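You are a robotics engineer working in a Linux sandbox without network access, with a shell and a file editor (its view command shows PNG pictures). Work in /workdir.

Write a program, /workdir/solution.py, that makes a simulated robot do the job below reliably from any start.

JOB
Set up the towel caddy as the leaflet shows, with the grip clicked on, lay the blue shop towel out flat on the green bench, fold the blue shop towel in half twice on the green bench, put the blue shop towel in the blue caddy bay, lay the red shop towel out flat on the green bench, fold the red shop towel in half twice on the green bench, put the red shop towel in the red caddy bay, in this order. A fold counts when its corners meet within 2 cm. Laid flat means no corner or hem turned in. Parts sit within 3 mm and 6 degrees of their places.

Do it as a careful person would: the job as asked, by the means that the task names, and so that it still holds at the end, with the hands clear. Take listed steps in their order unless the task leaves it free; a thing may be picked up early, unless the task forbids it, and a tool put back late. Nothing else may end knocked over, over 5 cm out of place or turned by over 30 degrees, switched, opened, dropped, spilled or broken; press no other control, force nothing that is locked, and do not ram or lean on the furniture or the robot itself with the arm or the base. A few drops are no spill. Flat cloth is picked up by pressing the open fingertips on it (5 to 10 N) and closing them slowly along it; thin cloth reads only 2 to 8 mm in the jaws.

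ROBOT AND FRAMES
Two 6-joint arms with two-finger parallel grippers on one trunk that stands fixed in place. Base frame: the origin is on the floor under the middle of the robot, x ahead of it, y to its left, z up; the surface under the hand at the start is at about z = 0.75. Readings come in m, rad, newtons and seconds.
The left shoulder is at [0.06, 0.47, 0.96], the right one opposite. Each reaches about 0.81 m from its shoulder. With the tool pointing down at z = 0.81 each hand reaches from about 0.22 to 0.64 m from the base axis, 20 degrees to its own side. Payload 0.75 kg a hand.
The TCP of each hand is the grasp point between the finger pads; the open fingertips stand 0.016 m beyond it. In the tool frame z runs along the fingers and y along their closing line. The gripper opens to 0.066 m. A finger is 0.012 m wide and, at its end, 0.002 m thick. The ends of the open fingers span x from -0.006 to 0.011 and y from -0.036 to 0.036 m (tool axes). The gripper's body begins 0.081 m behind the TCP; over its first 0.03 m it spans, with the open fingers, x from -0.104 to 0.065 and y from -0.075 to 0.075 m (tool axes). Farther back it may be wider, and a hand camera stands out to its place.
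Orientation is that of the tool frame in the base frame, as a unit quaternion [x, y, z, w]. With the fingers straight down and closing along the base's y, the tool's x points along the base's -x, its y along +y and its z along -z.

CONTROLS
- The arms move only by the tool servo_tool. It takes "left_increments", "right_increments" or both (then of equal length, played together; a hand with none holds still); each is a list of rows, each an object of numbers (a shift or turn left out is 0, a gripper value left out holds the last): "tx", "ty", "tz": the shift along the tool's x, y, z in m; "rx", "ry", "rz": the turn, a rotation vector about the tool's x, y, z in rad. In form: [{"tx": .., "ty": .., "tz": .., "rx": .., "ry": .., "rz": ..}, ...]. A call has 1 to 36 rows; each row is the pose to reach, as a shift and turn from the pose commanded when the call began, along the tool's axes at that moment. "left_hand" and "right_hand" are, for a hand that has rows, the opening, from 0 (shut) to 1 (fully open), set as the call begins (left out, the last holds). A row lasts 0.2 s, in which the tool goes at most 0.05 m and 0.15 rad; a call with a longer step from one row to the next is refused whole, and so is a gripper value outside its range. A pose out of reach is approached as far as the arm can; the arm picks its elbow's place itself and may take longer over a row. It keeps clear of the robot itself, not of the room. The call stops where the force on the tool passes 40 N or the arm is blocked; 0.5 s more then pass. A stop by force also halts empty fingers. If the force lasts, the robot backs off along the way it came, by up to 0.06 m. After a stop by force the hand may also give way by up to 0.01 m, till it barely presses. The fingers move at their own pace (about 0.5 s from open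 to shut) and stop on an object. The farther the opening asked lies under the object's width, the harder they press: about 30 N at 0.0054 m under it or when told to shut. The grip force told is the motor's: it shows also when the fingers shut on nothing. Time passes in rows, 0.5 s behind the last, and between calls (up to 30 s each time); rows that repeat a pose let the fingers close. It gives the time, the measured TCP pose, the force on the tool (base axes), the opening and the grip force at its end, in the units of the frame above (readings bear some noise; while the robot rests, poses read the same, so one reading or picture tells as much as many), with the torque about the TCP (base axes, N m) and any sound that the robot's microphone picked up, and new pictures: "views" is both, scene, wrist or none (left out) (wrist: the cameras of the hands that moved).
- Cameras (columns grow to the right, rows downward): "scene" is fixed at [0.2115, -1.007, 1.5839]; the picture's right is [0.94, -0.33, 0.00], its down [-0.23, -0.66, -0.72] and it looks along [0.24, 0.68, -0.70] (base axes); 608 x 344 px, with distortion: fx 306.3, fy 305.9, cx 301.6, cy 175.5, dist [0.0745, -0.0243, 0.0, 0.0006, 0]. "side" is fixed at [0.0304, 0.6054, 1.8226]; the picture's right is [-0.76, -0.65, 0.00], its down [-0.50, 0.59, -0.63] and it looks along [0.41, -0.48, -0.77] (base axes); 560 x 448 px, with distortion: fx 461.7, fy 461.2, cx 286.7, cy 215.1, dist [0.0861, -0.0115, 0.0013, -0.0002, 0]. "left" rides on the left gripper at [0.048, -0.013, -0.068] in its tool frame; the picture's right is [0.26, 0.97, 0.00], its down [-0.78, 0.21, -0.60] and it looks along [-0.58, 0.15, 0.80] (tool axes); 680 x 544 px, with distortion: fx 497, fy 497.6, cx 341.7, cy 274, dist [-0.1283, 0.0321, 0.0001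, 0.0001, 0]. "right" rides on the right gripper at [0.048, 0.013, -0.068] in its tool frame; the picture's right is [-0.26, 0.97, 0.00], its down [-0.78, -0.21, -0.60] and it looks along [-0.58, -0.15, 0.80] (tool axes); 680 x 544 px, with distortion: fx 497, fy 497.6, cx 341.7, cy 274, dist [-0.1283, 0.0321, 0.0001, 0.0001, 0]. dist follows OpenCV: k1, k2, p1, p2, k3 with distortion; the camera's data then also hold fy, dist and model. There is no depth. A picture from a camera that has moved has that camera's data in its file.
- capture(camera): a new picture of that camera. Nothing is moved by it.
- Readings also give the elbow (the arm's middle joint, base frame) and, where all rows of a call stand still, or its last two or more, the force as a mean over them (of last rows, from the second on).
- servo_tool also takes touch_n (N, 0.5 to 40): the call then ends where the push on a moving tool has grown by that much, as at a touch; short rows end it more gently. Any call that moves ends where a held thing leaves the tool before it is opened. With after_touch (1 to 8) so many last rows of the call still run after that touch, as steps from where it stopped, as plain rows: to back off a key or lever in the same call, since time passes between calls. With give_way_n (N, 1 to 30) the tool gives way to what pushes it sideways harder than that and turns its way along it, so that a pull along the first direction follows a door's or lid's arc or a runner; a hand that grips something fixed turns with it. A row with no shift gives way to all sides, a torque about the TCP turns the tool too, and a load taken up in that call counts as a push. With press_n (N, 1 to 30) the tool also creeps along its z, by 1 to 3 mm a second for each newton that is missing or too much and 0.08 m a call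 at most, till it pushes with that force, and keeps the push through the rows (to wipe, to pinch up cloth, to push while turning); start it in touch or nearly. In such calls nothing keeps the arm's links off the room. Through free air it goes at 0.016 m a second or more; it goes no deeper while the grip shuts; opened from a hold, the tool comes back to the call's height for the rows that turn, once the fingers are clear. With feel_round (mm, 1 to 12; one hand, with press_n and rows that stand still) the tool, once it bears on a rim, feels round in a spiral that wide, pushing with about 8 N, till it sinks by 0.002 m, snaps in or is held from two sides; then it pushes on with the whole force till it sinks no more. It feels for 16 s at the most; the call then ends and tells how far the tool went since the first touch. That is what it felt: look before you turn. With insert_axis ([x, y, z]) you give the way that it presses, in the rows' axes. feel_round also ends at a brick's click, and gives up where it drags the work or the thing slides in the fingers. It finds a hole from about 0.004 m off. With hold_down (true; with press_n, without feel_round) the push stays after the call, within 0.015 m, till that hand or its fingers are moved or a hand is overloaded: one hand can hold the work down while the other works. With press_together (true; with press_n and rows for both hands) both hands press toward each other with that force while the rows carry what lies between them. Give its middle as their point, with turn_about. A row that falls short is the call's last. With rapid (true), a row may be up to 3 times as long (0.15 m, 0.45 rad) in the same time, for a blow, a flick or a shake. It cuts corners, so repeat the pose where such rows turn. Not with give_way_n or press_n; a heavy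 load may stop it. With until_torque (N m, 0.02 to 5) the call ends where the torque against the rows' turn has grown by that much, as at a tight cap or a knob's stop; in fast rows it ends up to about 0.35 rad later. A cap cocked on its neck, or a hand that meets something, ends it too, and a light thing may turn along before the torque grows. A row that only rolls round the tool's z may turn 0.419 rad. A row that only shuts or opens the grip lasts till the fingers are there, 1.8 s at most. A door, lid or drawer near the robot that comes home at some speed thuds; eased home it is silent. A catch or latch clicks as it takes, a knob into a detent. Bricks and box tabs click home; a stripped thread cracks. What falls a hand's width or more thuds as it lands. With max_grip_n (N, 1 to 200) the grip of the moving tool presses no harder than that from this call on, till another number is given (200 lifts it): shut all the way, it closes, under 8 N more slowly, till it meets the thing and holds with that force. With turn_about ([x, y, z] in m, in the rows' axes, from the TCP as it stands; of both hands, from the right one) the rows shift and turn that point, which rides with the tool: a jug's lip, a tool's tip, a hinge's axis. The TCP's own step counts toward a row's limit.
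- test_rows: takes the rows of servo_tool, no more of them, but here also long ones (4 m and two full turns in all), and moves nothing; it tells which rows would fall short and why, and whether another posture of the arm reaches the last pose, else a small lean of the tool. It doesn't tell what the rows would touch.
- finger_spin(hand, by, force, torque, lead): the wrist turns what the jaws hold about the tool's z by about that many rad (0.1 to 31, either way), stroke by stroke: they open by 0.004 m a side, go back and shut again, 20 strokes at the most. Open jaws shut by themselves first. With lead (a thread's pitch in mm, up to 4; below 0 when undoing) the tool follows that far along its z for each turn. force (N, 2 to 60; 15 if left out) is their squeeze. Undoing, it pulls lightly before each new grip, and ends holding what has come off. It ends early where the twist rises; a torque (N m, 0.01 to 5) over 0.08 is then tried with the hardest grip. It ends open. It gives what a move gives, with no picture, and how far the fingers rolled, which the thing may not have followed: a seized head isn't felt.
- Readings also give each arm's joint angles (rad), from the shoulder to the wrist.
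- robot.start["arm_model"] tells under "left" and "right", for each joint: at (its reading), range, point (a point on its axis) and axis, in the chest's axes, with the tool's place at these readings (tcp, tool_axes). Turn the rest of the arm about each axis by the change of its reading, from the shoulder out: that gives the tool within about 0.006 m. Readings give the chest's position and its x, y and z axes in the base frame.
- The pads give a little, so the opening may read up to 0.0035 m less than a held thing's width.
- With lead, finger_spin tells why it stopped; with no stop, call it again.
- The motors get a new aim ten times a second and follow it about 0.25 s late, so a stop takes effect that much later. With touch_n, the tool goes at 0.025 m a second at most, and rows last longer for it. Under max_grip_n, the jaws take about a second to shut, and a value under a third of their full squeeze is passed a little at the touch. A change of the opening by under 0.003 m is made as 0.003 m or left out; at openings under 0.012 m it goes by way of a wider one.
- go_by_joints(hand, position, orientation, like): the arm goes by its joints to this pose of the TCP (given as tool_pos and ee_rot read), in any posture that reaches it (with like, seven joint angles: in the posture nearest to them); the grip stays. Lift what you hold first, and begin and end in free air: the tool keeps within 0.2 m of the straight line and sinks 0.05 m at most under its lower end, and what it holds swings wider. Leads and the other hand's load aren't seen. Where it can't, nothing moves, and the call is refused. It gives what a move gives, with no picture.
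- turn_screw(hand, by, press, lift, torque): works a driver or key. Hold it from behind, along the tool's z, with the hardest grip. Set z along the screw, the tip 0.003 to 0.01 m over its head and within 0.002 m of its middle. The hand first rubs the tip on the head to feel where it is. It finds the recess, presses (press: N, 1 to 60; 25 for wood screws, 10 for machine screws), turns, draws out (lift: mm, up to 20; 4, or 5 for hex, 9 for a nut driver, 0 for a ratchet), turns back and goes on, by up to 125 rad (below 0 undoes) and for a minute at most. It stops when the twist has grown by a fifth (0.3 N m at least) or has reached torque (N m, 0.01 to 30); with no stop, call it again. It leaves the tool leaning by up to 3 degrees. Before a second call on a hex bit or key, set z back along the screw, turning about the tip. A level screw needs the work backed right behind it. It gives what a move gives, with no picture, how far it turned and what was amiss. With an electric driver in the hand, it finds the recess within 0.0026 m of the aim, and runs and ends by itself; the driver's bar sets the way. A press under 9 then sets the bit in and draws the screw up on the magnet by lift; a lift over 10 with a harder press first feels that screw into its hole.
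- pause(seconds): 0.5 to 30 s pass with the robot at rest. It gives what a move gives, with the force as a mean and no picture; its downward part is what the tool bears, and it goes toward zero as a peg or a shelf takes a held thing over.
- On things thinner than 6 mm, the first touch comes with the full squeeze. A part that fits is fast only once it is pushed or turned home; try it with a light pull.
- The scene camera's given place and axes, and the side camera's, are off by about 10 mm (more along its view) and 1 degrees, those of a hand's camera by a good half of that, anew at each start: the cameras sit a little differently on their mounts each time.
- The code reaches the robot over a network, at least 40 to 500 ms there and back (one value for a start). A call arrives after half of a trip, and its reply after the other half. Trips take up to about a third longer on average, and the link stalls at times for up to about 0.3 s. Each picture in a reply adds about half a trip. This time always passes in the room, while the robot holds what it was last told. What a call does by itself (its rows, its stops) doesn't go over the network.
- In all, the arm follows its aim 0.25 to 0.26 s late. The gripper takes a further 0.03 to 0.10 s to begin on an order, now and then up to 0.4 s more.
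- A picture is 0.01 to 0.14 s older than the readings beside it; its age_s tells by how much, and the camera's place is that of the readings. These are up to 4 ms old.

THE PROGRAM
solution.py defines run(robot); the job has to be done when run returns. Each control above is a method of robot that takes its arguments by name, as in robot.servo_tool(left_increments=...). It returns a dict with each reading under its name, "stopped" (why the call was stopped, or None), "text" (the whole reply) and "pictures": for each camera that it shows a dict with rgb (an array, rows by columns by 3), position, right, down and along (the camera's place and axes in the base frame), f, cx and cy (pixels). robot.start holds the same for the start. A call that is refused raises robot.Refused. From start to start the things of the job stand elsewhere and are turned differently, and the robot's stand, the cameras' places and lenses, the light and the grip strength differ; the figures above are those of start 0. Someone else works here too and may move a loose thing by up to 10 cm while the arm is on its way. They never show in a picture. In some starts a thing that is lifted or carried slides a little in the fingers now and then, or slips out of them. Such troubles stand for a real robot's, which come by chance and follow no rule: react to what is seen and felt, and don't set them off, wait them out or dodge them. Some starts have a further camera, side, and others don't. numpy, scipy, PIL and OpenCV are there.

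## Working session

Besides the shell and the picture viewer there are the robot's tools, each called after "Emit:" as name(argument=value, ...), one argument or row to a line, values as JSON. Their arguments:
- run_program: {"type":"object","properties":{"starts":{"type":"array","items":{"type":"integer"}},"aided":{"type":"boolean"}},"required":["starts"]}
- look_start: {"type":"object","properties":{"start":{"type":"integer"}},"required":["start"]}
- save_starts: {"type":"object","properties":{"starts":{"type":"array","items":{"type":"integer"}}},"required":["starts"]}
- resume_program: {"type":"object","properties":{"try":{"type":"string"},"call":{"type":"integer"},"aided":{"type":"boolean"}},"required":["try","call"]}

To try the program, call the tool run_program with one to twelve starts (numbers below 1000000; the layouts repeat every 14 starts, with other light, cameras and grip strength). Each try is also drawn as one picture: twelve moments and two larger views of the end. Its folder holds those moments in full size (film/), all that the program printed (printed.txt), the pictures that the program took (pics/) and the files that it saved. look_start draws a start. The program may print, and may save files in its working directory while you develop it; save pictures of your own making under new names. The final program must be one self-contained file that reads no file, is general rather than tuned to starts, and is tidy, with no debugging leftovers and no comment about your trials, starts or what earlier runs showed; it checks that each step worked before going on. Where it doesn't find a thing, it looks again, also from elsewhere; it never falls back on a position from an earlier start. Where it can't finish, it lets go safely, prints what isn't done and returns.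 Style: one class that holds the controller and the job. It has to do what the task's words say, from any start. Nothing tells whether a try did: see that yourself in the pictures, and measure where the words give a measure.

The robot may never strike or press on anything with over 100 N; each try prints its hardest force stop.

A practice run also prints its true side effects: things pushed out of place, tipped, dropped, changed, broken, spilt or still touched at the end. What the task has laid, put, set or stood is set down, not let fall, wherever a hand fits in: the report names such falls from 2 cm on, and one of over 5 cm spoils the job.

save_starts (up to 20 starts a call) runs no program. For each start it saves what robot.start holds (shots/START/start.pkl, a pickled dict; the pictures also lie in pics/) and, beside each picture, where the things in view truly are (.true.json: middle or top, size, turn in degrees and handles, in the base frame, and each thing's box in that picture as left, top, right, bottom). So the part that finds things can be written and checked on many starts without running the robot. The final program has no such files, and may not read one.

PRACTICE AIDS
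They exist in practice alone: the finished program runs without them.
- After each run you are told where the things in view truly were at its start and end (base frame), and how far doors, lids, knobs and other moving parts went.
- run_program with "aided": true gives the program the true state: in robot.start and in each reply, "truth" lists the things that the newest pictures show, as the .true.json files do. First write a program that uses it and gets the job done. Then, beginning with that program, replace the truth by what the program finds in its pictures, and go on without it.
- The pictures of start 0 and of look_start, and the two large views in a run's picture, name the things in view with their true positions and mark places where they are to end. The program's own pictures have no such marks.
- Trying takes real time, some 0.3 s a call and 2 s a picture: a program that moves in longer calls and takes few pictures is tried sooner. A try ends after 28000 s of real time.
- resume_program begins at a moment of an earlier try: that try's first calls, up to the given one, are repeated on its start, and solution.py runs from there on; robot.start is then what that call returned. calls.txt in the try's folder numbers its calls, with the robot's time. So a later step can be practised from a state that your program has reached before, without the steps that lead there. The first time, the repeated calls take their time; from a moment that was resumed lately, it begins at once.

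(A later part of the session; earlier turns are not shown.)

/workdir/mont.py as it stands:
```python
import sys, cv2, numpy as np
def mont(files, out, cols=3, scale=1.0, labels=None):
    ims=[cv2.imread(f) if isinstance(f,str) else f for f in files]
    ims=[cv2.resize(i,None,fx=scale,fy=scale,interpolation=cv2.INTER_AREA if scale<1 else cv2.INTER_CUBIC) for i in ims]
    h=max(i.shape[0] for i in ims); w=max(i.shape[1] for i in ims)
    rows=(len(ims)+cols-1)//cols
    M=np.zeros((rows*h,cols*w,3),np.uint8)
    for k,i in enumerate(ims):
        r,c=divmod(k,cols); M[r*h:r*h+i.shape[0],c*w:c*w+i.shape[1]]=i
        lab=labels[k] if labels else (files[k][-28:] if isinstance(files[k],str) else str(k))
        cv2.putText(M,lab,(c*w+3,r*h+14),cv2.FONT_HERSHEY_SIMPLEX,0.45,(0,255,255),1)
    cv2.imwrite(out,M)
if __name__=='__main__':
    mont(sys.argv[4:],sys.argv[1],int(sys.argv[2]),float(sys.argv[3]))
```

View /workdir/v/scenes.png

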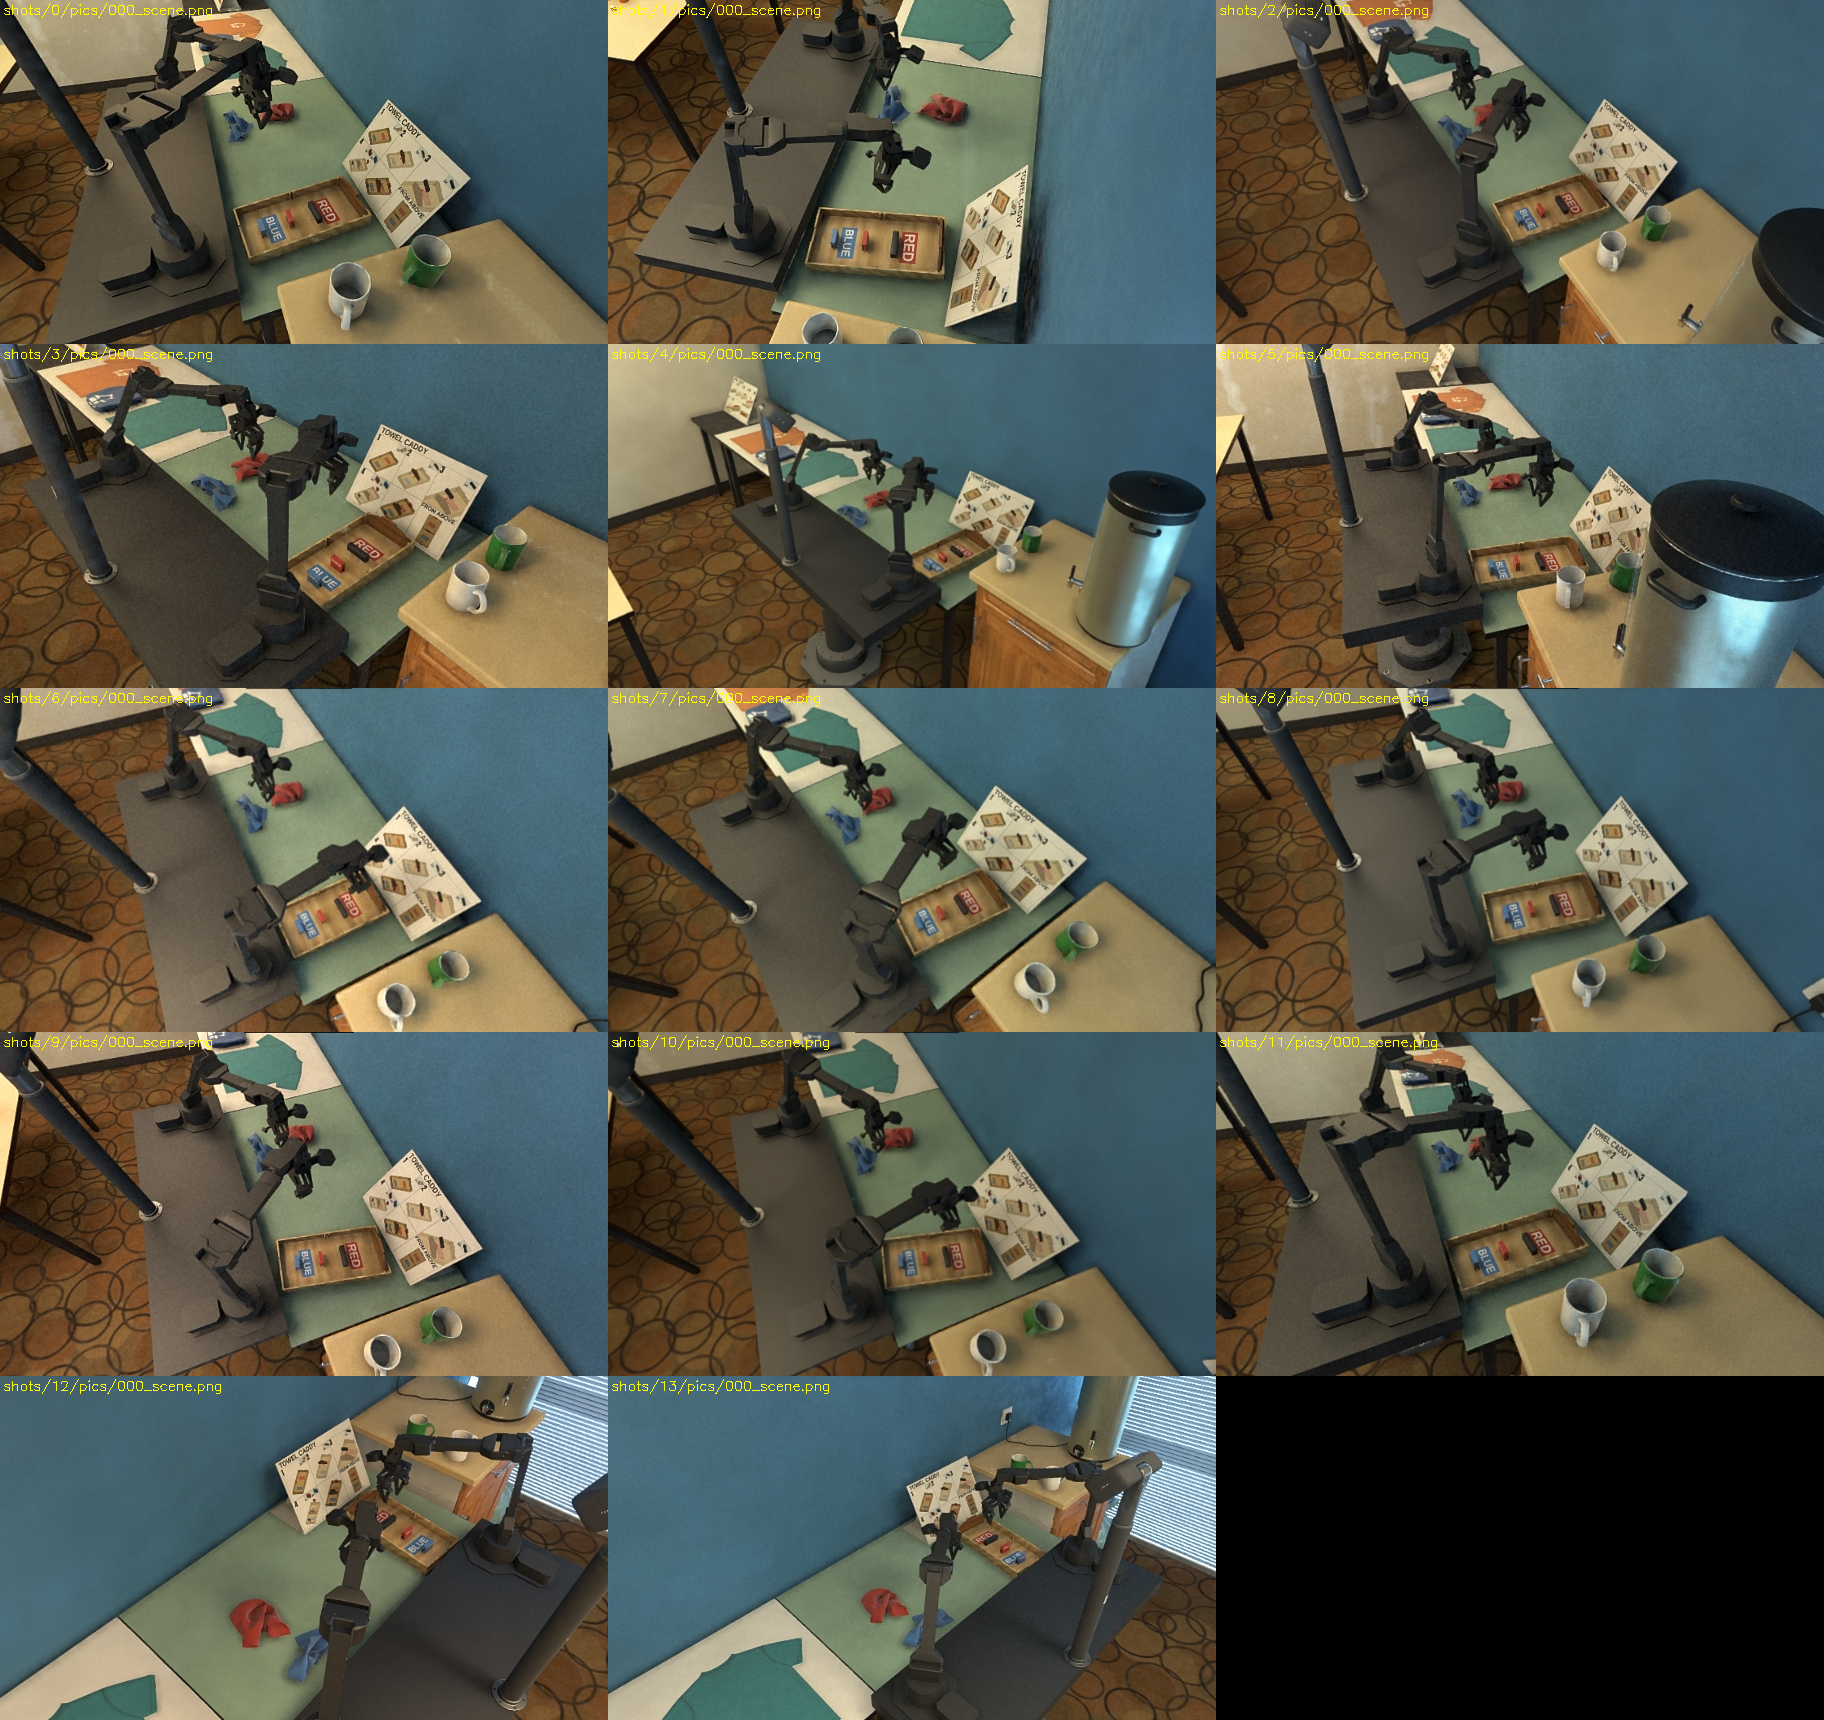

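```bash
cd /workdir; cat > solution.py <<'E'
import numpy as np, time, os, pickle
from scipy.spatial.transform import Rotation as Rot

DOWN = Rot.from_quat([0,1,0,0])
def run(robot):
    print(os.getcwd(), os.listdir('.'))
    print([a for a in dir(robot) if not a.startswith('_')])
    t=time.time()
    def go(h,p,R):
        try:
            r=robot.go_by_joints(hand=h,position=list(p),orientation=list(R.as_quat()))
        except robot.Refused as e:
            print('refused',p,e); return
        print(r['text']); print(time.time()-t)
        c=robot.capture(camera=h)
        print(list(c.keys()), time.time()-t)
    pitch=lambda a: Rot.from_euler('y',-a,degrees=True)*DOWN
    yaw=lambda a: Rot.from_euler('z',a,degrees=True)
    go('right',[0.50,-0.36,1.02],yaw(10)*pitch(25))
    go('right',[0.60,-0.26,1.00],yaw(10)*pitch(25))
    go('right',[0.60,-0.38,1.00],yaw(10)*pitch(25))
    go('right',[0.60,-0.50,1.02],yaw(10)*pitch(25))
    go('right',[0.58,-0.26,0.93],yaw(10)*pitch(25))
    go('right',[0.58,-0.38,0.93],yaw(10)*pitch(25))
    go('right',[0.58,-0.48,0.93],yaw(10)*pitch(25))
    go('right',[0.50,-0.38,0.88],yaw(0)*pitch(0))
    go('right',[0.40,-0.38,0.86],yaw(0)*pitch(0))
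    go('right',[0.32,-0.38,0.86],yaw(0)*pitch(0))
    go('right',[0.24,-0.38,0.88],yaw(0)*pitch(-10))
    go('right',[0.36,-0.38,1.00],yaw(0)*pitch(-30))
E
```

```text
(no output)
```

Emit:
run_program(
  starts=[0],
)

```text
start 0: the program ran to its end; ended at 24 s after 24 calls; force stops 0; side effects: none; picture: runs/002_start0/film.png
truly, at the start (base frame, m): towel caddy middle [0.417, -0.388, 0.772], turned -86.0 degrees; caddy divider middle [0.607, -0.374, 0.792], turned -86.0 degrees; blue name clip middle [0.28, -0.398, 0.776], turned -86.0 degrees; red name clip middle [0.375, -0.391, 0.776], turned -86.0 degrees; divider grip middle [0.467, -0.384, 0.769], turned -86.0 degrees; blue shop towel middle [0.297, 0.231, 0.768], its own corners [[0.32, 0.31, 0.751], [0.263, 0.245, 0.751], [0.245, 0.111, 0.751], [0.38, 0.222, 0.751]], 24% lying open; green bench top [0.52, -0.05, 0.75], turned -90.0 degrees; blue caddy bay top [0.318, -0.395, 0.756], turned -86.0 degrees; red shop towel middle [0.499, 0.257, 0.767], its own corners [[0.396, 0.22, 0.752], [0.456, 0.223, 0.751], [0.594, 0.3, 0.751], [0.478, 0.359, 0.751]], 28% lying open; red caddy bay top [0.511, -0.381, 0.756], turned -86.0 degrees
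truly, at the end (base frame, m): towel caddy middle [0.417, -0.388, 0.772], turned -86.0 degrees; caddy divider middle [0.607, -0.374, 0.792], turned -86.0 degrees; blue name clip middle [0.28, -0.398, 0.776], turned -86.0 degrees; red name clip middle [0.375, -0.391, 0.776], turned -86.0 degrees; divider grip middle [0.467, -0.384, 0.769], turned -86.0 degrees; blue shop towel middle [0.297, 0.231, 0.768], its own corners [[0.32, 0.31, 0.751], [0.263, 0.245, 0.751], [0.245, 0.111, 0.751], [0.38, 0.222, 0.751]], 24% lying open; green bench top [0.52, -0.05, 0.75], turned -90.0 degrees; blue caddy bay top [0.318, -0.395, 0.756], turned -86.0 degrees; red shop towel middle [0.499, 0.257, 0.767], its own corners [[0.396, 0.22, 0.752], [0.456, 0.223, 0.751], [0.594, 0.3, 0.751], [0.478, 0.359, 0.751]], 28% lying open; red caddy bay top [0.511, -0.381, 0.756], turned -86.0 degrees; mug middle [0.39, -0.77, 0.972], turned -120.0 degrees; towel caddy leaflet middle [0.759, -0.38, 0.883], turned -90.0 degrees; mug middle [0.57, -0.75, 0.972], turned -160.0 degrees
text', 'taken', 'pictures'] 25.123568773269653
time_s: 19.5
left_tool_pos: [0.3528, 0.0292, 0.9657]
left_ee_rot: [0.0, 1.0, 0.005, -0.004]
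left_contact_force: [-2.2, 3.4, -1.3]
left_torque: [-0.06, -0.11, 0.02]
left_gripper_width: 0.066
left_gripper_force: 0.1
left_joint angles: [0.983, 0.665, 0.0, 0.885, 0.003, 1.606, 0.981]
left_elbow: [0.1892, 0.2769, 1.159]
right_tool_pos: [0.3185, -0.3815, 0.8525]
right_ee_rot: [-0.001, 1.0, -0.005, -0.014]
right_contact_force: [12.9, 4.0, -3.8]
right_torque: [-0.03, 0.33, 0.0]
right_gripper_width: 0.066
right_gripper_force: 0.1
right_joint angles: [0.328, 0.009, 0.0, 2.325, 0.002, 0.838, 0.325]
right_elbow: [0.1191, -0.4501, 1.2589]
chest position: [0.0, -0.0001, 0.9599]
chest axes: [[1.0, 0.0, 0.0], [0.0, 1.0, 0.0], [0.0, 0.0, 1.0]]
26.215308904647827
['stopped', 'text', 'taken', 'pictures'] 27.543737173080444
time_s: 21.3
left_tool_pos: [0.3528, 0.0292, 0.9657]
left_ee_rot: [0.0, 1.0, 0.005, -0.005]
left_contact_force: [-1.4, 3.0, -0.2]
left_torque: [-0.06, -0.1, 0.01]
left_gripper_width: 0.066
left_gripper_force: 0.0
left_joint angles: [0.983, 0.665, 0.0, 0.885, 0.003, 1.606, 0.981]
left_elbow: [0.1892, 0.2769, 1.159]
right_tool_pos: [0.2416, -0.3817, 0.8754]
right_ee_rot: [0.001, 0.996, -0.003, -0.093]
right_contact_force: [11.3, 4.6, -4.5]
right_torque: [0.04, -0.28, 0.12]
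right_gripper_width: 0.066
right_gripper_force: 0.2
right_joint angles: [0.389, -0.169, 0.0, 2.445, 0.075, 1.045, 0.347]
right_elbow: [0.0669, -0.4671, 1.2659]
chest position: [0.0, -0.0001, 0.9599]
chest axes: [[1.0, 0.0, 0.0], [0.0, 1.0, 0.0], [0.0, 0.0, 1.0]]
28.758948802947998
['stopped', 'text', 'taken', 'pictures'] 30.123090982437134
time_s: 23.8
left_tool_pos: [0.3529, 0.0293, 0.9656]
left_ee_rot: [0.0, 1.0, 0.005, -0.005]
left_contact_force: [-1.0, 2.9, -0.7]
left_torque: [-0.04, -0.11, -0.03]
left_gripper_width: 0.066
left_gripper_force: 0.1
left_joint angles: [0.983, 0.665, 0.0, 0.885, 0.003, 1.606, 0.981]
left_elbow: [0.1892, 0.2769, 1.159]
right_tool_pos: [0.3574, -0.3802, 0.9965]
right_ee_rot: [0.002, 0.965, -0.005, -0.261]
right_contact_force: [-14.2, -2.5, -4.3]
right_torque: [-0.06, -0.33, -0.01]
right_gripper_width: 0.066
right_gripper_force: 0.0
right_joint angles: [0.225, 0.199, 0.0, 1.62, 0.11, 1.843, 0.232]
right_elbow: [0.175, -0.4439, 1.242]
chest position: [0.0, -0.0001, 0.9599]
chest axes: [[1.0, 0.0, 0.0], [0.0, 1.0, 0.0], [0.0, 0.0, 1.0]]
32.062073707580566
['stopped', 'text', 'taken', 'pictures'] 33.867151737213135
```

```bash
cd /workdir; ls -R runs | head -80; head -40 runs/002_start0/printed.txt; cat runs/002_start0/calls.txt | head -30
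```

```text
runs:
002_start0

runs/002_start0:
calls.txt
film
film.png
pics
printed.txt
solution.py

runs/002_start0/film:
00_0s.png
01_0s.png
02_6s.png
03_6s.png
04_12s.png
05_12s.png
06_18s.png
07_18s.png
08_24s.png
09_24s.png
10_24s.png
11_24s.png

runs/002_start0/pics:
000_left.json
000_left.png
000_right.json
000_right.png
000_scene.json
000_scene.png
000_side.json
000_side.png
002_right.json
002_right.png
004_right.json
004_right.png
007_right.json
007_right.png
009_right.json
009_right.png
011_right.json
011_right.png
014_right.json
014_right.png
016_right.json
016_right.png
018_right.json
018_right.png
021_right.json
021_right.png
023_right.json
023_right.png
025_right.json
025_right.png
028_right.json
028_right.png
/workdir/runs/002_start0 ['.link', 'solution.py', 'printed.txt', 'pics']
['Refused', 'start']
time_s: 1.7
left_tool_pos: [0.3528, 0.0295, 0.9648]
left_ee_rot: [0.001, 1.0, 0.006, -0.004]
left_contact_force: [-9.4, 13.3, -6.4]
left_torque: [-0.33, -0.33, 0.0]
left_gripper_width: 0.066
left_gripper_force: 0.2
left_joint angles: [0.984, 0.663, 0.0, 0.89, 0.002, 1.602, 0.983]
left_elbow: [0.1879, 0.277, 1.16]
right_tool_pos: [0.4985, -0.3589, 1.0194]
right_ee_rot: [-0.085, 0.974, 0.019, 0.211]
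right_contact_force: [0.9, 1.4, 6.1]
right_torque: [-0.11, 0.31, -0.05]
right_gripper_width: 0.066
right_gripper_force: 0.1
right_joint angles: [0.264, 0.052, 0.0, 1.703, -0.044, 0.962, 0.106]
right_elbow: [0.1331, -0.45, 1.2562]
chest position: [0.0, -0.0001, 0.9599]
chest axes: [[1.0, 0.0, 0.0], [0.0, 1.0, 0.0], [0.0, 0.0, 1.0]]
1.5098624229431152
['stopped', 'text', 'taken', 'pictures'] 3.0540547370910645
time_s: 4.0
left_tool_pos: [0.3526, 0.0295, 0.965]
left_ee_rot: [0.001, 1.0, 0.005, -0.004]
left_contact_force: [-7.0, 9.9, -4.7]
left_torque: [-0.24, -0.27, -0.01]
left_gripper_width: 0.066
left_gripper_force: 0.0
left_joint angles: [0.984, 0.665, 0.0, 0.888, 0.002, 1.602, 0.983]
left_elbow: [0.1879, 0.277, 1.16]
right_tool_pos: [0.598, -0.2625, 0.9917]
right_ee_rot: [-0.085, 0.975, 0.018, 0.204]
right_contact_force: [-18.0, -9.8, -4.7]
right_torque: [0.19, -0.23, 0.05]
right_gripper_width: 0.066
right_gripper_force: 0.0
right_joint angles: [0.4, 0.511, 0.0, 1.121, -0.101, 1.108, 0.251]
right_elbow: [0.2428, -0.3931, 1.1931]
1 1.7 s go_by_joints
2 2.1 s capture
3 4.0 s go_by_joints
4 4.4 s capture
5 5.9 s go_by_joints
6 6.3 s capture
7 7.8 s go_by_joints
8 8.1 s capture
9 9.9 s go_by_joints
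10 10.3 s capture
11 11.8 s go_by_joints
12 12.1 s capture
13 13.6 s go_by_joints
14 13.9 s capture
15 15.5 s go_by_joints
16 15.8 s capture
17 17.6 s go_by_joints
18 17.9 s capture
19 19.5 s go_by_joints
20 19.8 s capture
21 21.3 s go_by_joints
22 21.6 s capture
23 23.8 s go_by_joints
24 24.1 s capture
```

```bash
cd /workdir; python3 - <<'E'
import cv2,glob
from mont import mont
fs=sorted(glob.glob('runs/002_start0/pics/*_right.png'))[1:]
ims=[cv2.rotate(cv2.imread(f),cv2.ROTATE_180) for f in fs]
mont(ims[:6],'v/a.png',3,1.0,[f[-13:] for f in fs[:6]])
mont(ims[6:],'v/b.png',3,1.0,[f[-13:] for f in fs[6:]])
E
```

```text
(no output)
```

View /workdir/v/a.png

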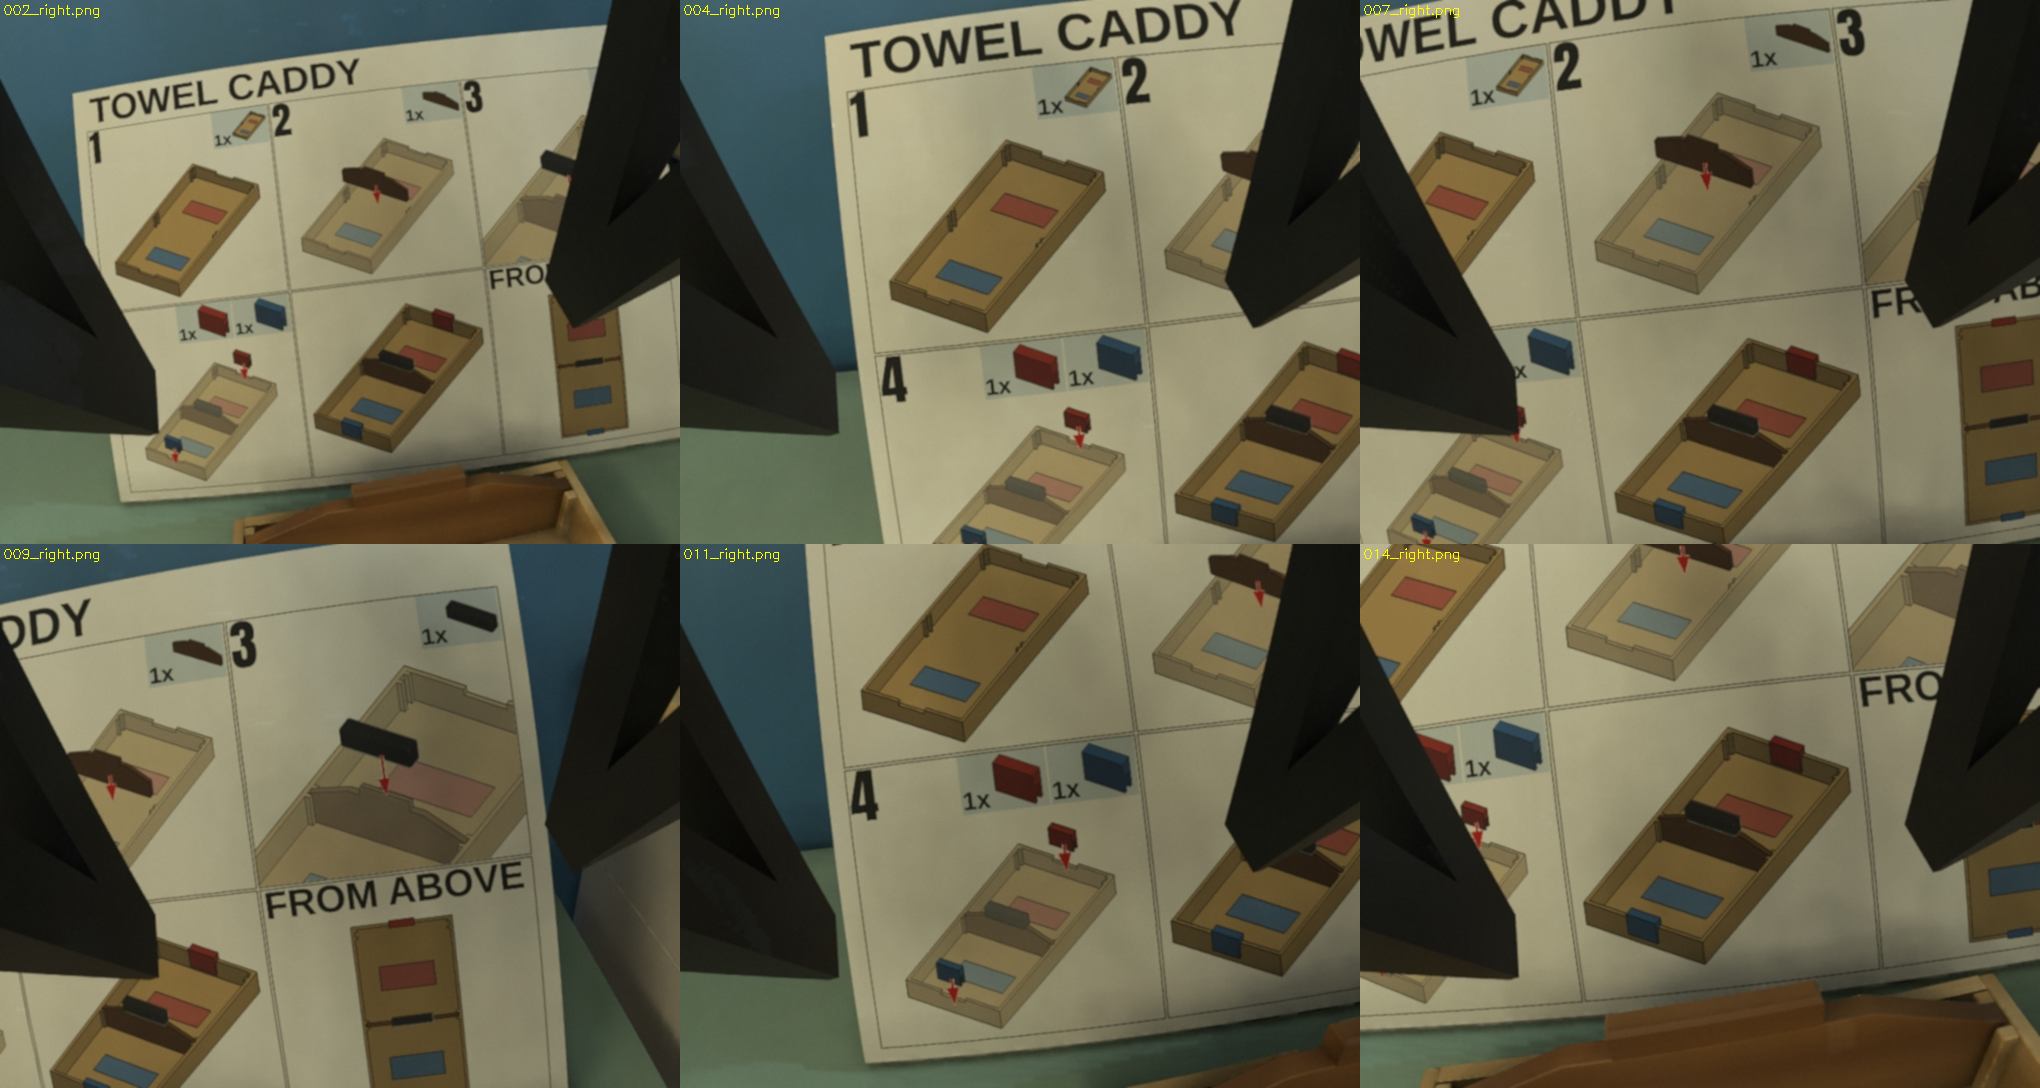

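View /workdir/v/b.png

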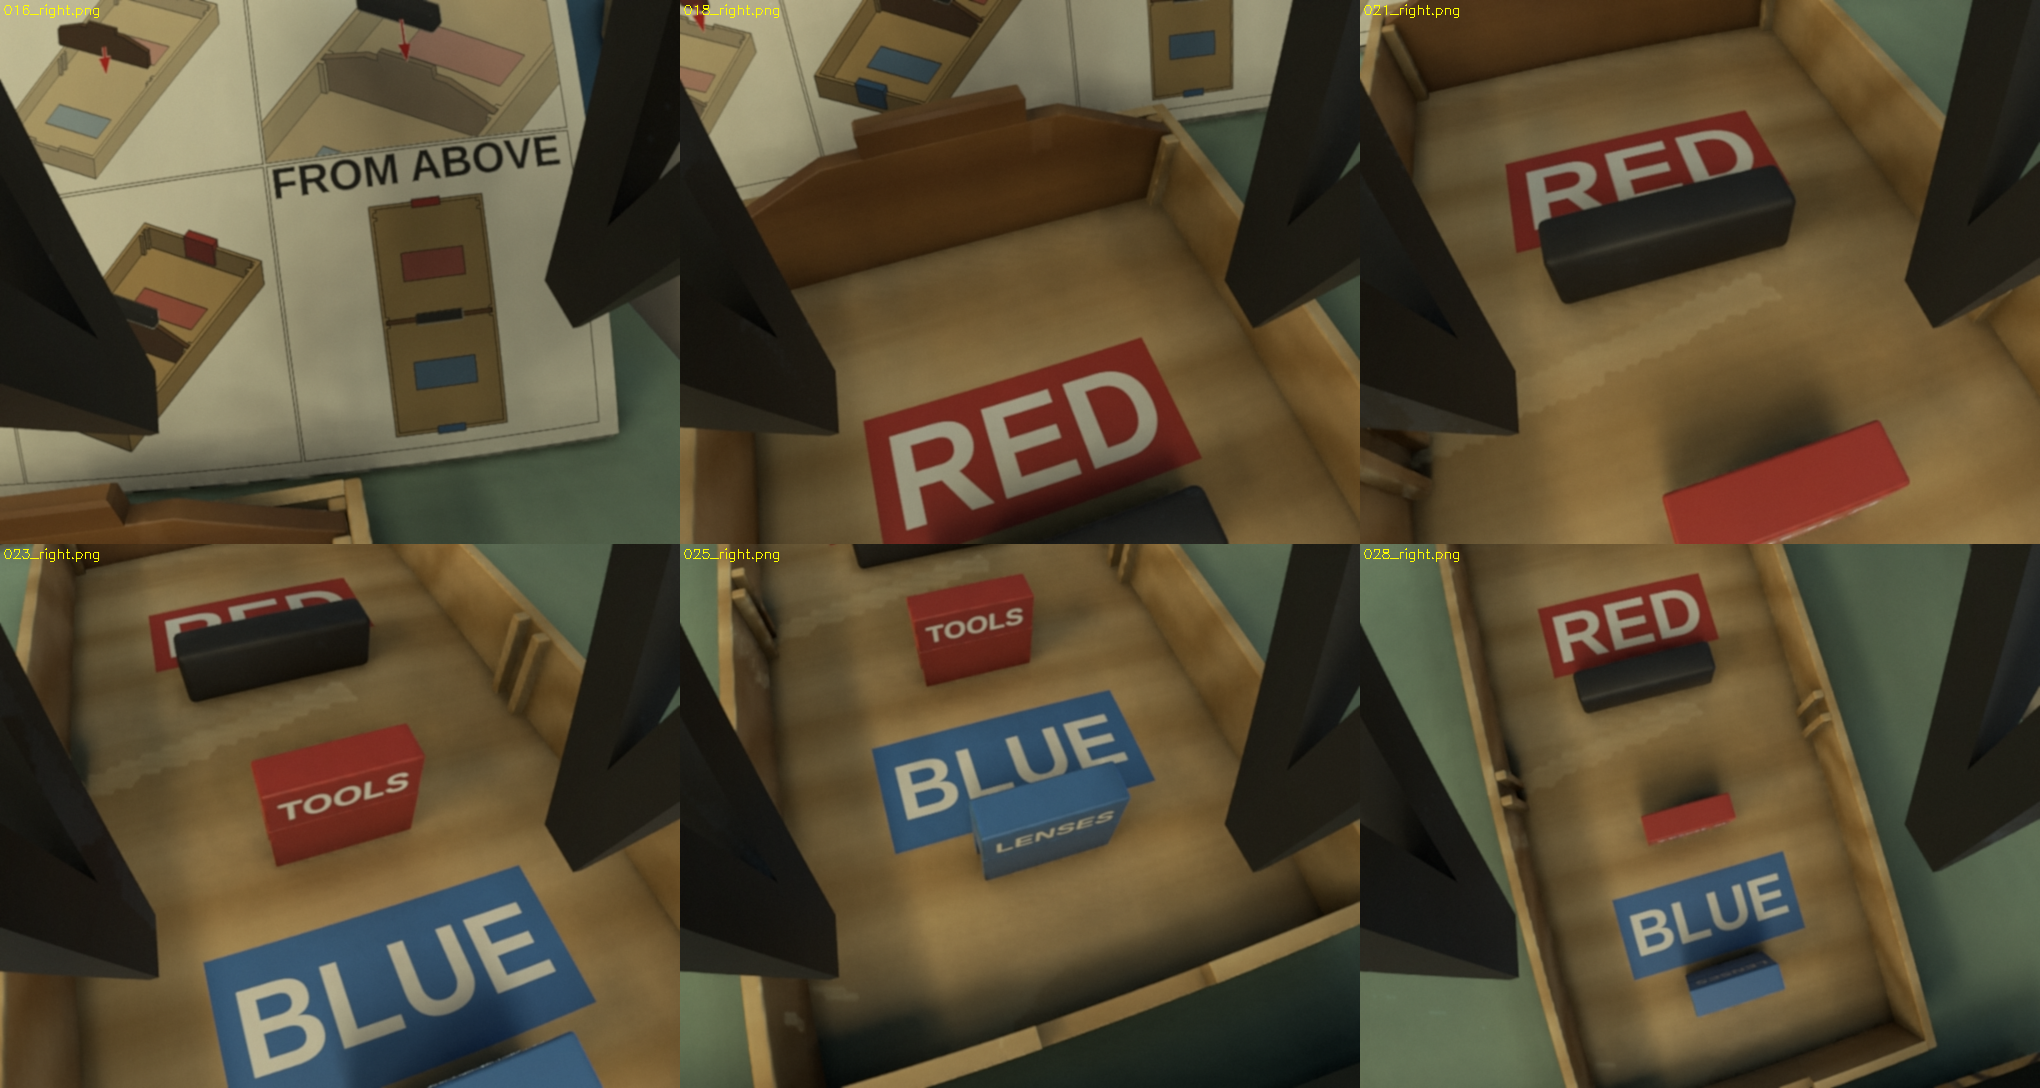

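```bash
cd /workdir; pip list 2>/dev/null | head -40; which gcc g++ cc clang; python3 --version
cat > base.py <<'E'
import numpy as np, time, os, pickle, cv2
from scipy.spatial.transform import Rotation as Rot
DOWN = Rot.from_quat([0,1,0,0])
SH={'left':np.array([0.06,0.47,0.96]),'right':np.array([0.06,-0.47,0.96])}
def ori(yaw=0,pitch=0,roll=0):
    """yaw about z; pitch: fingers lean toward the hand's own forward; roll: lean toward its left"""
    return Rot.from_euler('z',yaw,degrees=True)*Rot.from_euler('y',-pitch,degrees=True)*Rot.from_euler('x',roll,degrees=True)*DOWN
class Base:
    def __init__(s,robot):
        s.robot=robot; s.r=robot.start
        s.cmd={h:s.pose(h) for h in SH}
        s.log=[]; s.t0=time.time()
    def pose(s,h):
        return np.array(s.r[h+'_tool_pos']),Rot.from_quat(s.r[h+'_ee_rot'])
    def force(s,h): return np.array(s.r[h+'_contact_force'])
    def width(s,h): return s.r[h+'_gripper_width']
    def rec(s,r):
        s.log.append({k:v for k,v in r.items() if k not in('text',)})
    def save(s):
        pickle.dump([{k:({c:{a:b for a,b in p.items() if a!='rgb'} for c,p in v.items()} if k=='pictures' else v) for k,v in r.items()} for r in s.log],open('log.pkl','wb'))
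    def jump(s,h,p,R):
        s.r=s.robot.go_by_joints(hand=h,position=[float(v) for v in p],orientation=[float(v) for v in R.as_quat()])
        s.cmd[h]=(np.array(p,float),R); s.rec(s.r)
    def rows(s,h,poses):
        p0,R0=s.cmd[h]; out=[]
        for p,R in poses:
            t=R0.inv().apply(np.array(p)-p0); w=(R0.inv()*R).as_rotvec()
            out.append(dict(zip(('tx','ty','tz','rx','ry','rz'),map(float,[*t,*w]))))
        return out
    def play(s,paths,grip=None,**kw):
        n=len(next(iter(paths.values())))
        for i in range(0,n,36):
            a={}
            for h,P in paths.items():
                a[h+'_increments']=s.rows(h,P[i:i+36])
                if grip and h in grip: a[h+'_hand']=float(grip[h])
            s.r=s.robot.servo_tool(**a,**kw); s.rec(s.r)
            for h,P in paths.items():
                p,R=P[i:i+36][-1]; s.cmd[h]=(np.array(p,float),R)
            if s.r['stopped']:
                print('STOP',s.r['stopped'])
                for h in paths: s.cmd[h]=s.pose(h)
                break
        return s.r
    def move(s,goals,step=0.035,hold=0,grip=None,turn=0.13,**kw):
        n=1
        G={}
        for h,(p,R) in goals.items():
            p0,R0=s.cmd[h]; p=p0 if p is None else np.array(p,float); R=R0 if R is None else R
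            G[h]=(p,R)
            n=max(n,int(np.ceil(np.linalg.norm(p-p0)/step)),int(np.ceil((R0.inv()*R).magnitude()/turn)))
        paths={}
        for h,(p,R) in G.items():
            p0,R0=s.cmd[h]; w=(R0.inv()*R).as_rotvec()
            paths[h]=[(p0+(p-p0)*k/n,R0*Rot.from_rotvec(w*k/n)) for k in list(range(1,n+1))+[n]*hold]
        return s.play(paths,grip,**kw)
    def look(s,c):
        r=s.robot.capture(camera=c); s.last=r; s.rec(r); return r['pictures'][c]
    def show(s,h,tag=''):
        p,R=s.pose(h); pc,Rc=s.cmd[h]
        print(f"{tag:10s} t={s.r['time_s']:.1f} real={time.time()-s.t0:.0f} {h[0]} p={p.round(4)} e={((p-pc)*1000).round(1)} er={np.degrees((R*Rc.inv()).as_rotvec()).round(1)} F={s.force(h)} w={s.width(h)} g={s.r[h+'_gripper_force']} {s.r['stopped'] or ''}",flush=True)
E
cat > solution.py <<'E'
import sys; sys.path.insert(0,'/workdir')
from base import *
def run(robot):
    s=Base(robot); h='left'
    s.jump(h,[0.30,0.25,0.95],ori(0,-20)); s.show(h); s.look(h); print(s.last['text'], s.last['taken'],s.last.get('truth'))
    s.move({h:([0.48,0.28,0.93],ori(0,-25))}); s.show(h); print(s.r['text']); print(s.r.keys()); s.look(h)
    s.move({h:([0.45,0.28,0.84],ori(0,-10))}); s.show(h);s.look(h)
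    s.move({h:([0.28,0.2,0.85],ori(0,-10))}); s.show(h);s.look(h)
    s.move({h:([0.35,0.0,0.85],ori(0,0))}); s.show(h)
    for d in [0.001]*6+[-0.001]*8:
        s.move({h:(s.cmd[h][0]+[d,0,0],None)}); s.show(h,'x')
    for d in [0.001]*8+[-0.001]*8:
        s.move({h:(s.cmd[h][0]+[0,0,d*2],None)}); s.show(h,'z')
    s.move({h:([0.35,0.0,0.79],ori(0,0))}); s.show(h)
    s.move({h:([0.35,0.0,0.74],ori(0,0))},step=0.004,touch_n=5); s.show(h,'touch'); print(s.r['text'])
    s.move({h:(None,None)},hold=3); s.show(h,'still')
    s.look(h)
    s.move({h:(None,None)},hold=6,press_n=7); s.show(h,'press');print(s.r['text'])
    s.move({h:(None,None)},hold=6,press_n=7,grip={h:0}); s.show(h,'press shut');print(s.r['text'])
    s.look(h)
    s.move({h:(s.cmd[h][0]+[0,0,0.05],None)}); s.show(h,'up')
    s.save()
E
```

```text
Python 3.13.15which: no gcc in (/usr/local/sbin:/usr/local/bin:/usr/sbin:/usr/bin:/sbin:/bin)
which: no g++ in (/usr/local/sbin:/usr/local/bin:/usr/sbin:/usr/bin:/sbin:/bin)
which: no cc in (/usr/local/sbin:/usr/local/bin:/usr/sbin:/usr/bin:/sbin:/bin)
which: no clang in (/usr/local/sbin:/usr/local/bin:/usr/sbin:/usr/bin:/sbin:/bin)
```

Emit:
run_program(
  starts=[0],
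  aided=true,
)

```text
start 0: the program ran to its end; ended at 55 s after 47 calls; force stops 0; side effects: none; picture: runs/003_start0/film.png
truly, at the start (base frame, m): towel caddy middle [0.417, -0.388, 0.772], turned -86.0 degrees; caddy divider middle [0.607, -0.374, 0.792], turned -86.0 degrees; blue name clip middle [0.28, -0.398, 0.776], turned -86.0 degrees; red name clip middle [0.375, -0.391, 0.776], turned -86.0 degrees; divider grip middle [0.467, -0.384, 0.769], turned -86.0 degrees; blue shop towel middle [0.297, 0.231, 0.768], its own corners [[0.32, 0.31, 0.751], [0.263, 0.245, 0.751], [0.245, 0.111, 0.751], [0.38, 0.222, 0.751]], 24% lying open; green bench top [0.52, -0.05, 0.75], turned -90.0 degrees; blue caddy bay top [0.318, -0.395, 0.756], turned -86.0 degrees; red shop towel middle [0.499, 0.257, 0.767], its own corners [[0.396, 0.22, 0.752], [0.456, 0.223, 0.751], [0.594, 0.3, 0.751], [0.478, 0.359, 0.751]], 28% lying open; red caddy bay top [0.511, -0.381, 0.756], turned -86.0 degrees
truly, at the end (base frame, m): towel caddy middle [0.417, -0.388, 0.772], turned -86.0 degrees; caddy divider middle [0.607, -0.374, 0.792], turned -86.0 degrees; blue name clip middle [0.28, -0.398, 0.776], turned -86.0 degrees; red name clip middle [0.375, -0.391, 0.776], turned -86.0 degrees; divider grip middle [0.467, -0.384, 0.769], turned -86.0 degrees; blue shop towel middle [0.297, 0.231, 0.768], its own corners [[0.32, 0.31, 0.751], [0.263, 0.245, 0.751], [0.245, 0.111, 0.751], [0.38, 0.222, 0.751]], 24% lying open; green bench top [0.52, -0.05, 0.75], turned -90.0 degrees; blue caddy bay top [0.318, -0.395, 0.756], turned -86.0 degrees; red shop towel middle [0.499, 0.257, 0.767], its own corners [[0.396, 0.22, 0.752], [0.456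, 0.223, 0.751], [0.594, 0.3, 0.751], [0.478, 0.359, 0.751]], 28% lying open; red caddy bay top [0.511, -0.381, 0.756], turned -86.0 degrees
 [0.0, -0.0001, 0.9599]
chest axes: [[1.0, 0.0, 0.0], [0.0, 1.0, 0.0], [0.0, 0.0, 1.0]]
stopped in row 2 (left hand): the force on the tool changed by as much as was asked; the commanded pose now lies on the row's line, as far along as the tool got
still      t=48.0 real=47 l p=[0.3462 0.0047 0.7837] e=[-0.8  2.2  0.2] er=[ 0.6  0.2 -0. ] F=[-2.5  5.4 -1.3] w=0.066 g=0.1 
press      t=50.8 real=50 l p=[0.3478 0.0016 0.7736] e=[ 0.8 -0.9 -9.9] er=[-0.2 -0.2 -0. ] F=[-0.6  0.5  4.3] w=0.066 g=0.2 
time_s: 50.8
left_tool_pos: [0.3478, 0.0016, 0.7736]
left_ee_rot: [-0.001, 1.0, 0.006, -0.003]
left_contact_force: [-0.6, 0.5, 4.3]
left_mean force: [-0.75, 1.57, 3.4]
left_torque: [0.42, 0.17, -0.03]
left_gripper_width: 0.066
left_gripper_force: 0.2
left_joint angles: [1.021, 0.932, 0.0, 1.04, 0.0, 1.182, 1.021]
left_elbow: [0.2051, 0.2341, 1.091]
right_tool_pos: [0.3385, -0.2464, 1.0875]
right_ee_rot: [0.0, 1.0, -0.003, -0.003]
right_contact_force: [0.5, 0.1, -0.6]
right_mean force: [-0.02, -0.14, 0.13]
right_torque: [0.0, 0.02, -0.03]
right_gripper_width: 0.066
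right_gripper_force: 0.1
right_joint angles: [0.675, 0.002, 0.0, 1.477, 0.0, 1.67, 0.675]
right_elbow: [0.107, -0.4319, 1.2601]
left joints allow a turn about the tool's z of: [4.014, -1.92]
chest position: [0.0, -0.0001, 0.9599]
chest axes: [[1.0, 0.0, 0.0], [0.0, 1.0, 0.0], [0.0, 0.0, 1.0]]
press shut t=53.5 real=53 l p=[0.3483 0.0013 0.765 ] e=[  1.3  -1.2 -18.5] er=[-0.3 -0.2 -0. ] F=[ 0.1  1.9 16.3] w=0.0 g=23.3 
time_s: 53.5
left_tool_pos: [0.3483, 0.0013, 0.765]
left_ee_rot: [-0.001, 1.0, 0.005, -0.003]
left_contact_force: [0.1, 1.9, 16.3]
left_mean force: [-0.35, 1.06, 9.52]
left_torque: [0.55, 0.22, 0.0]
left_gripper_width: 0.0
left_gripper_force: 23.3
left_joint angles: [1.019, 0.948, 0.0, 1.042, 0.0, 1.164, 1.021]
left_elbow: [0.2059, 0.233, 1.0872]
right_tool_pos: [0.3385, -0.2464, 1.0875]
right_ee_rot: [0.0, 1.0, -0.003, -0.003]
right_contact_force: [0.6, -0.2, 0.3]
right_mean force: [0.06, 0.14, -0.11]
right_torque: [0.0, 0.03, 0.03]
right_gripper_width: 0.066
right_gripper_force: 0.0
right_joint angles: [0.675, 0.002, 0.0, 1.477, 0.002, 1.67, 0.675]
right_elbow: [0.107, -0.4319, 1.2601]
left joints allow a turn about the tool's z of: [4.014, -1.92]
chest position: [-0.0002, -0.0, 0.9599]
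chest axes: [[1.0, 0.0, 0.0003], [0.0, 1.0, -0.0002], [-0.0003, 0.0002, 1.0]]
up         t=55.3 real=56 l p=[0.3437 0.0084 0.7806] e=[ -3.3   5.9 -52.9] er=[ 1.5  0.8 -0. ] F=[ 6.9 -9.9 -7.7] w=0.0 g=23.3
```

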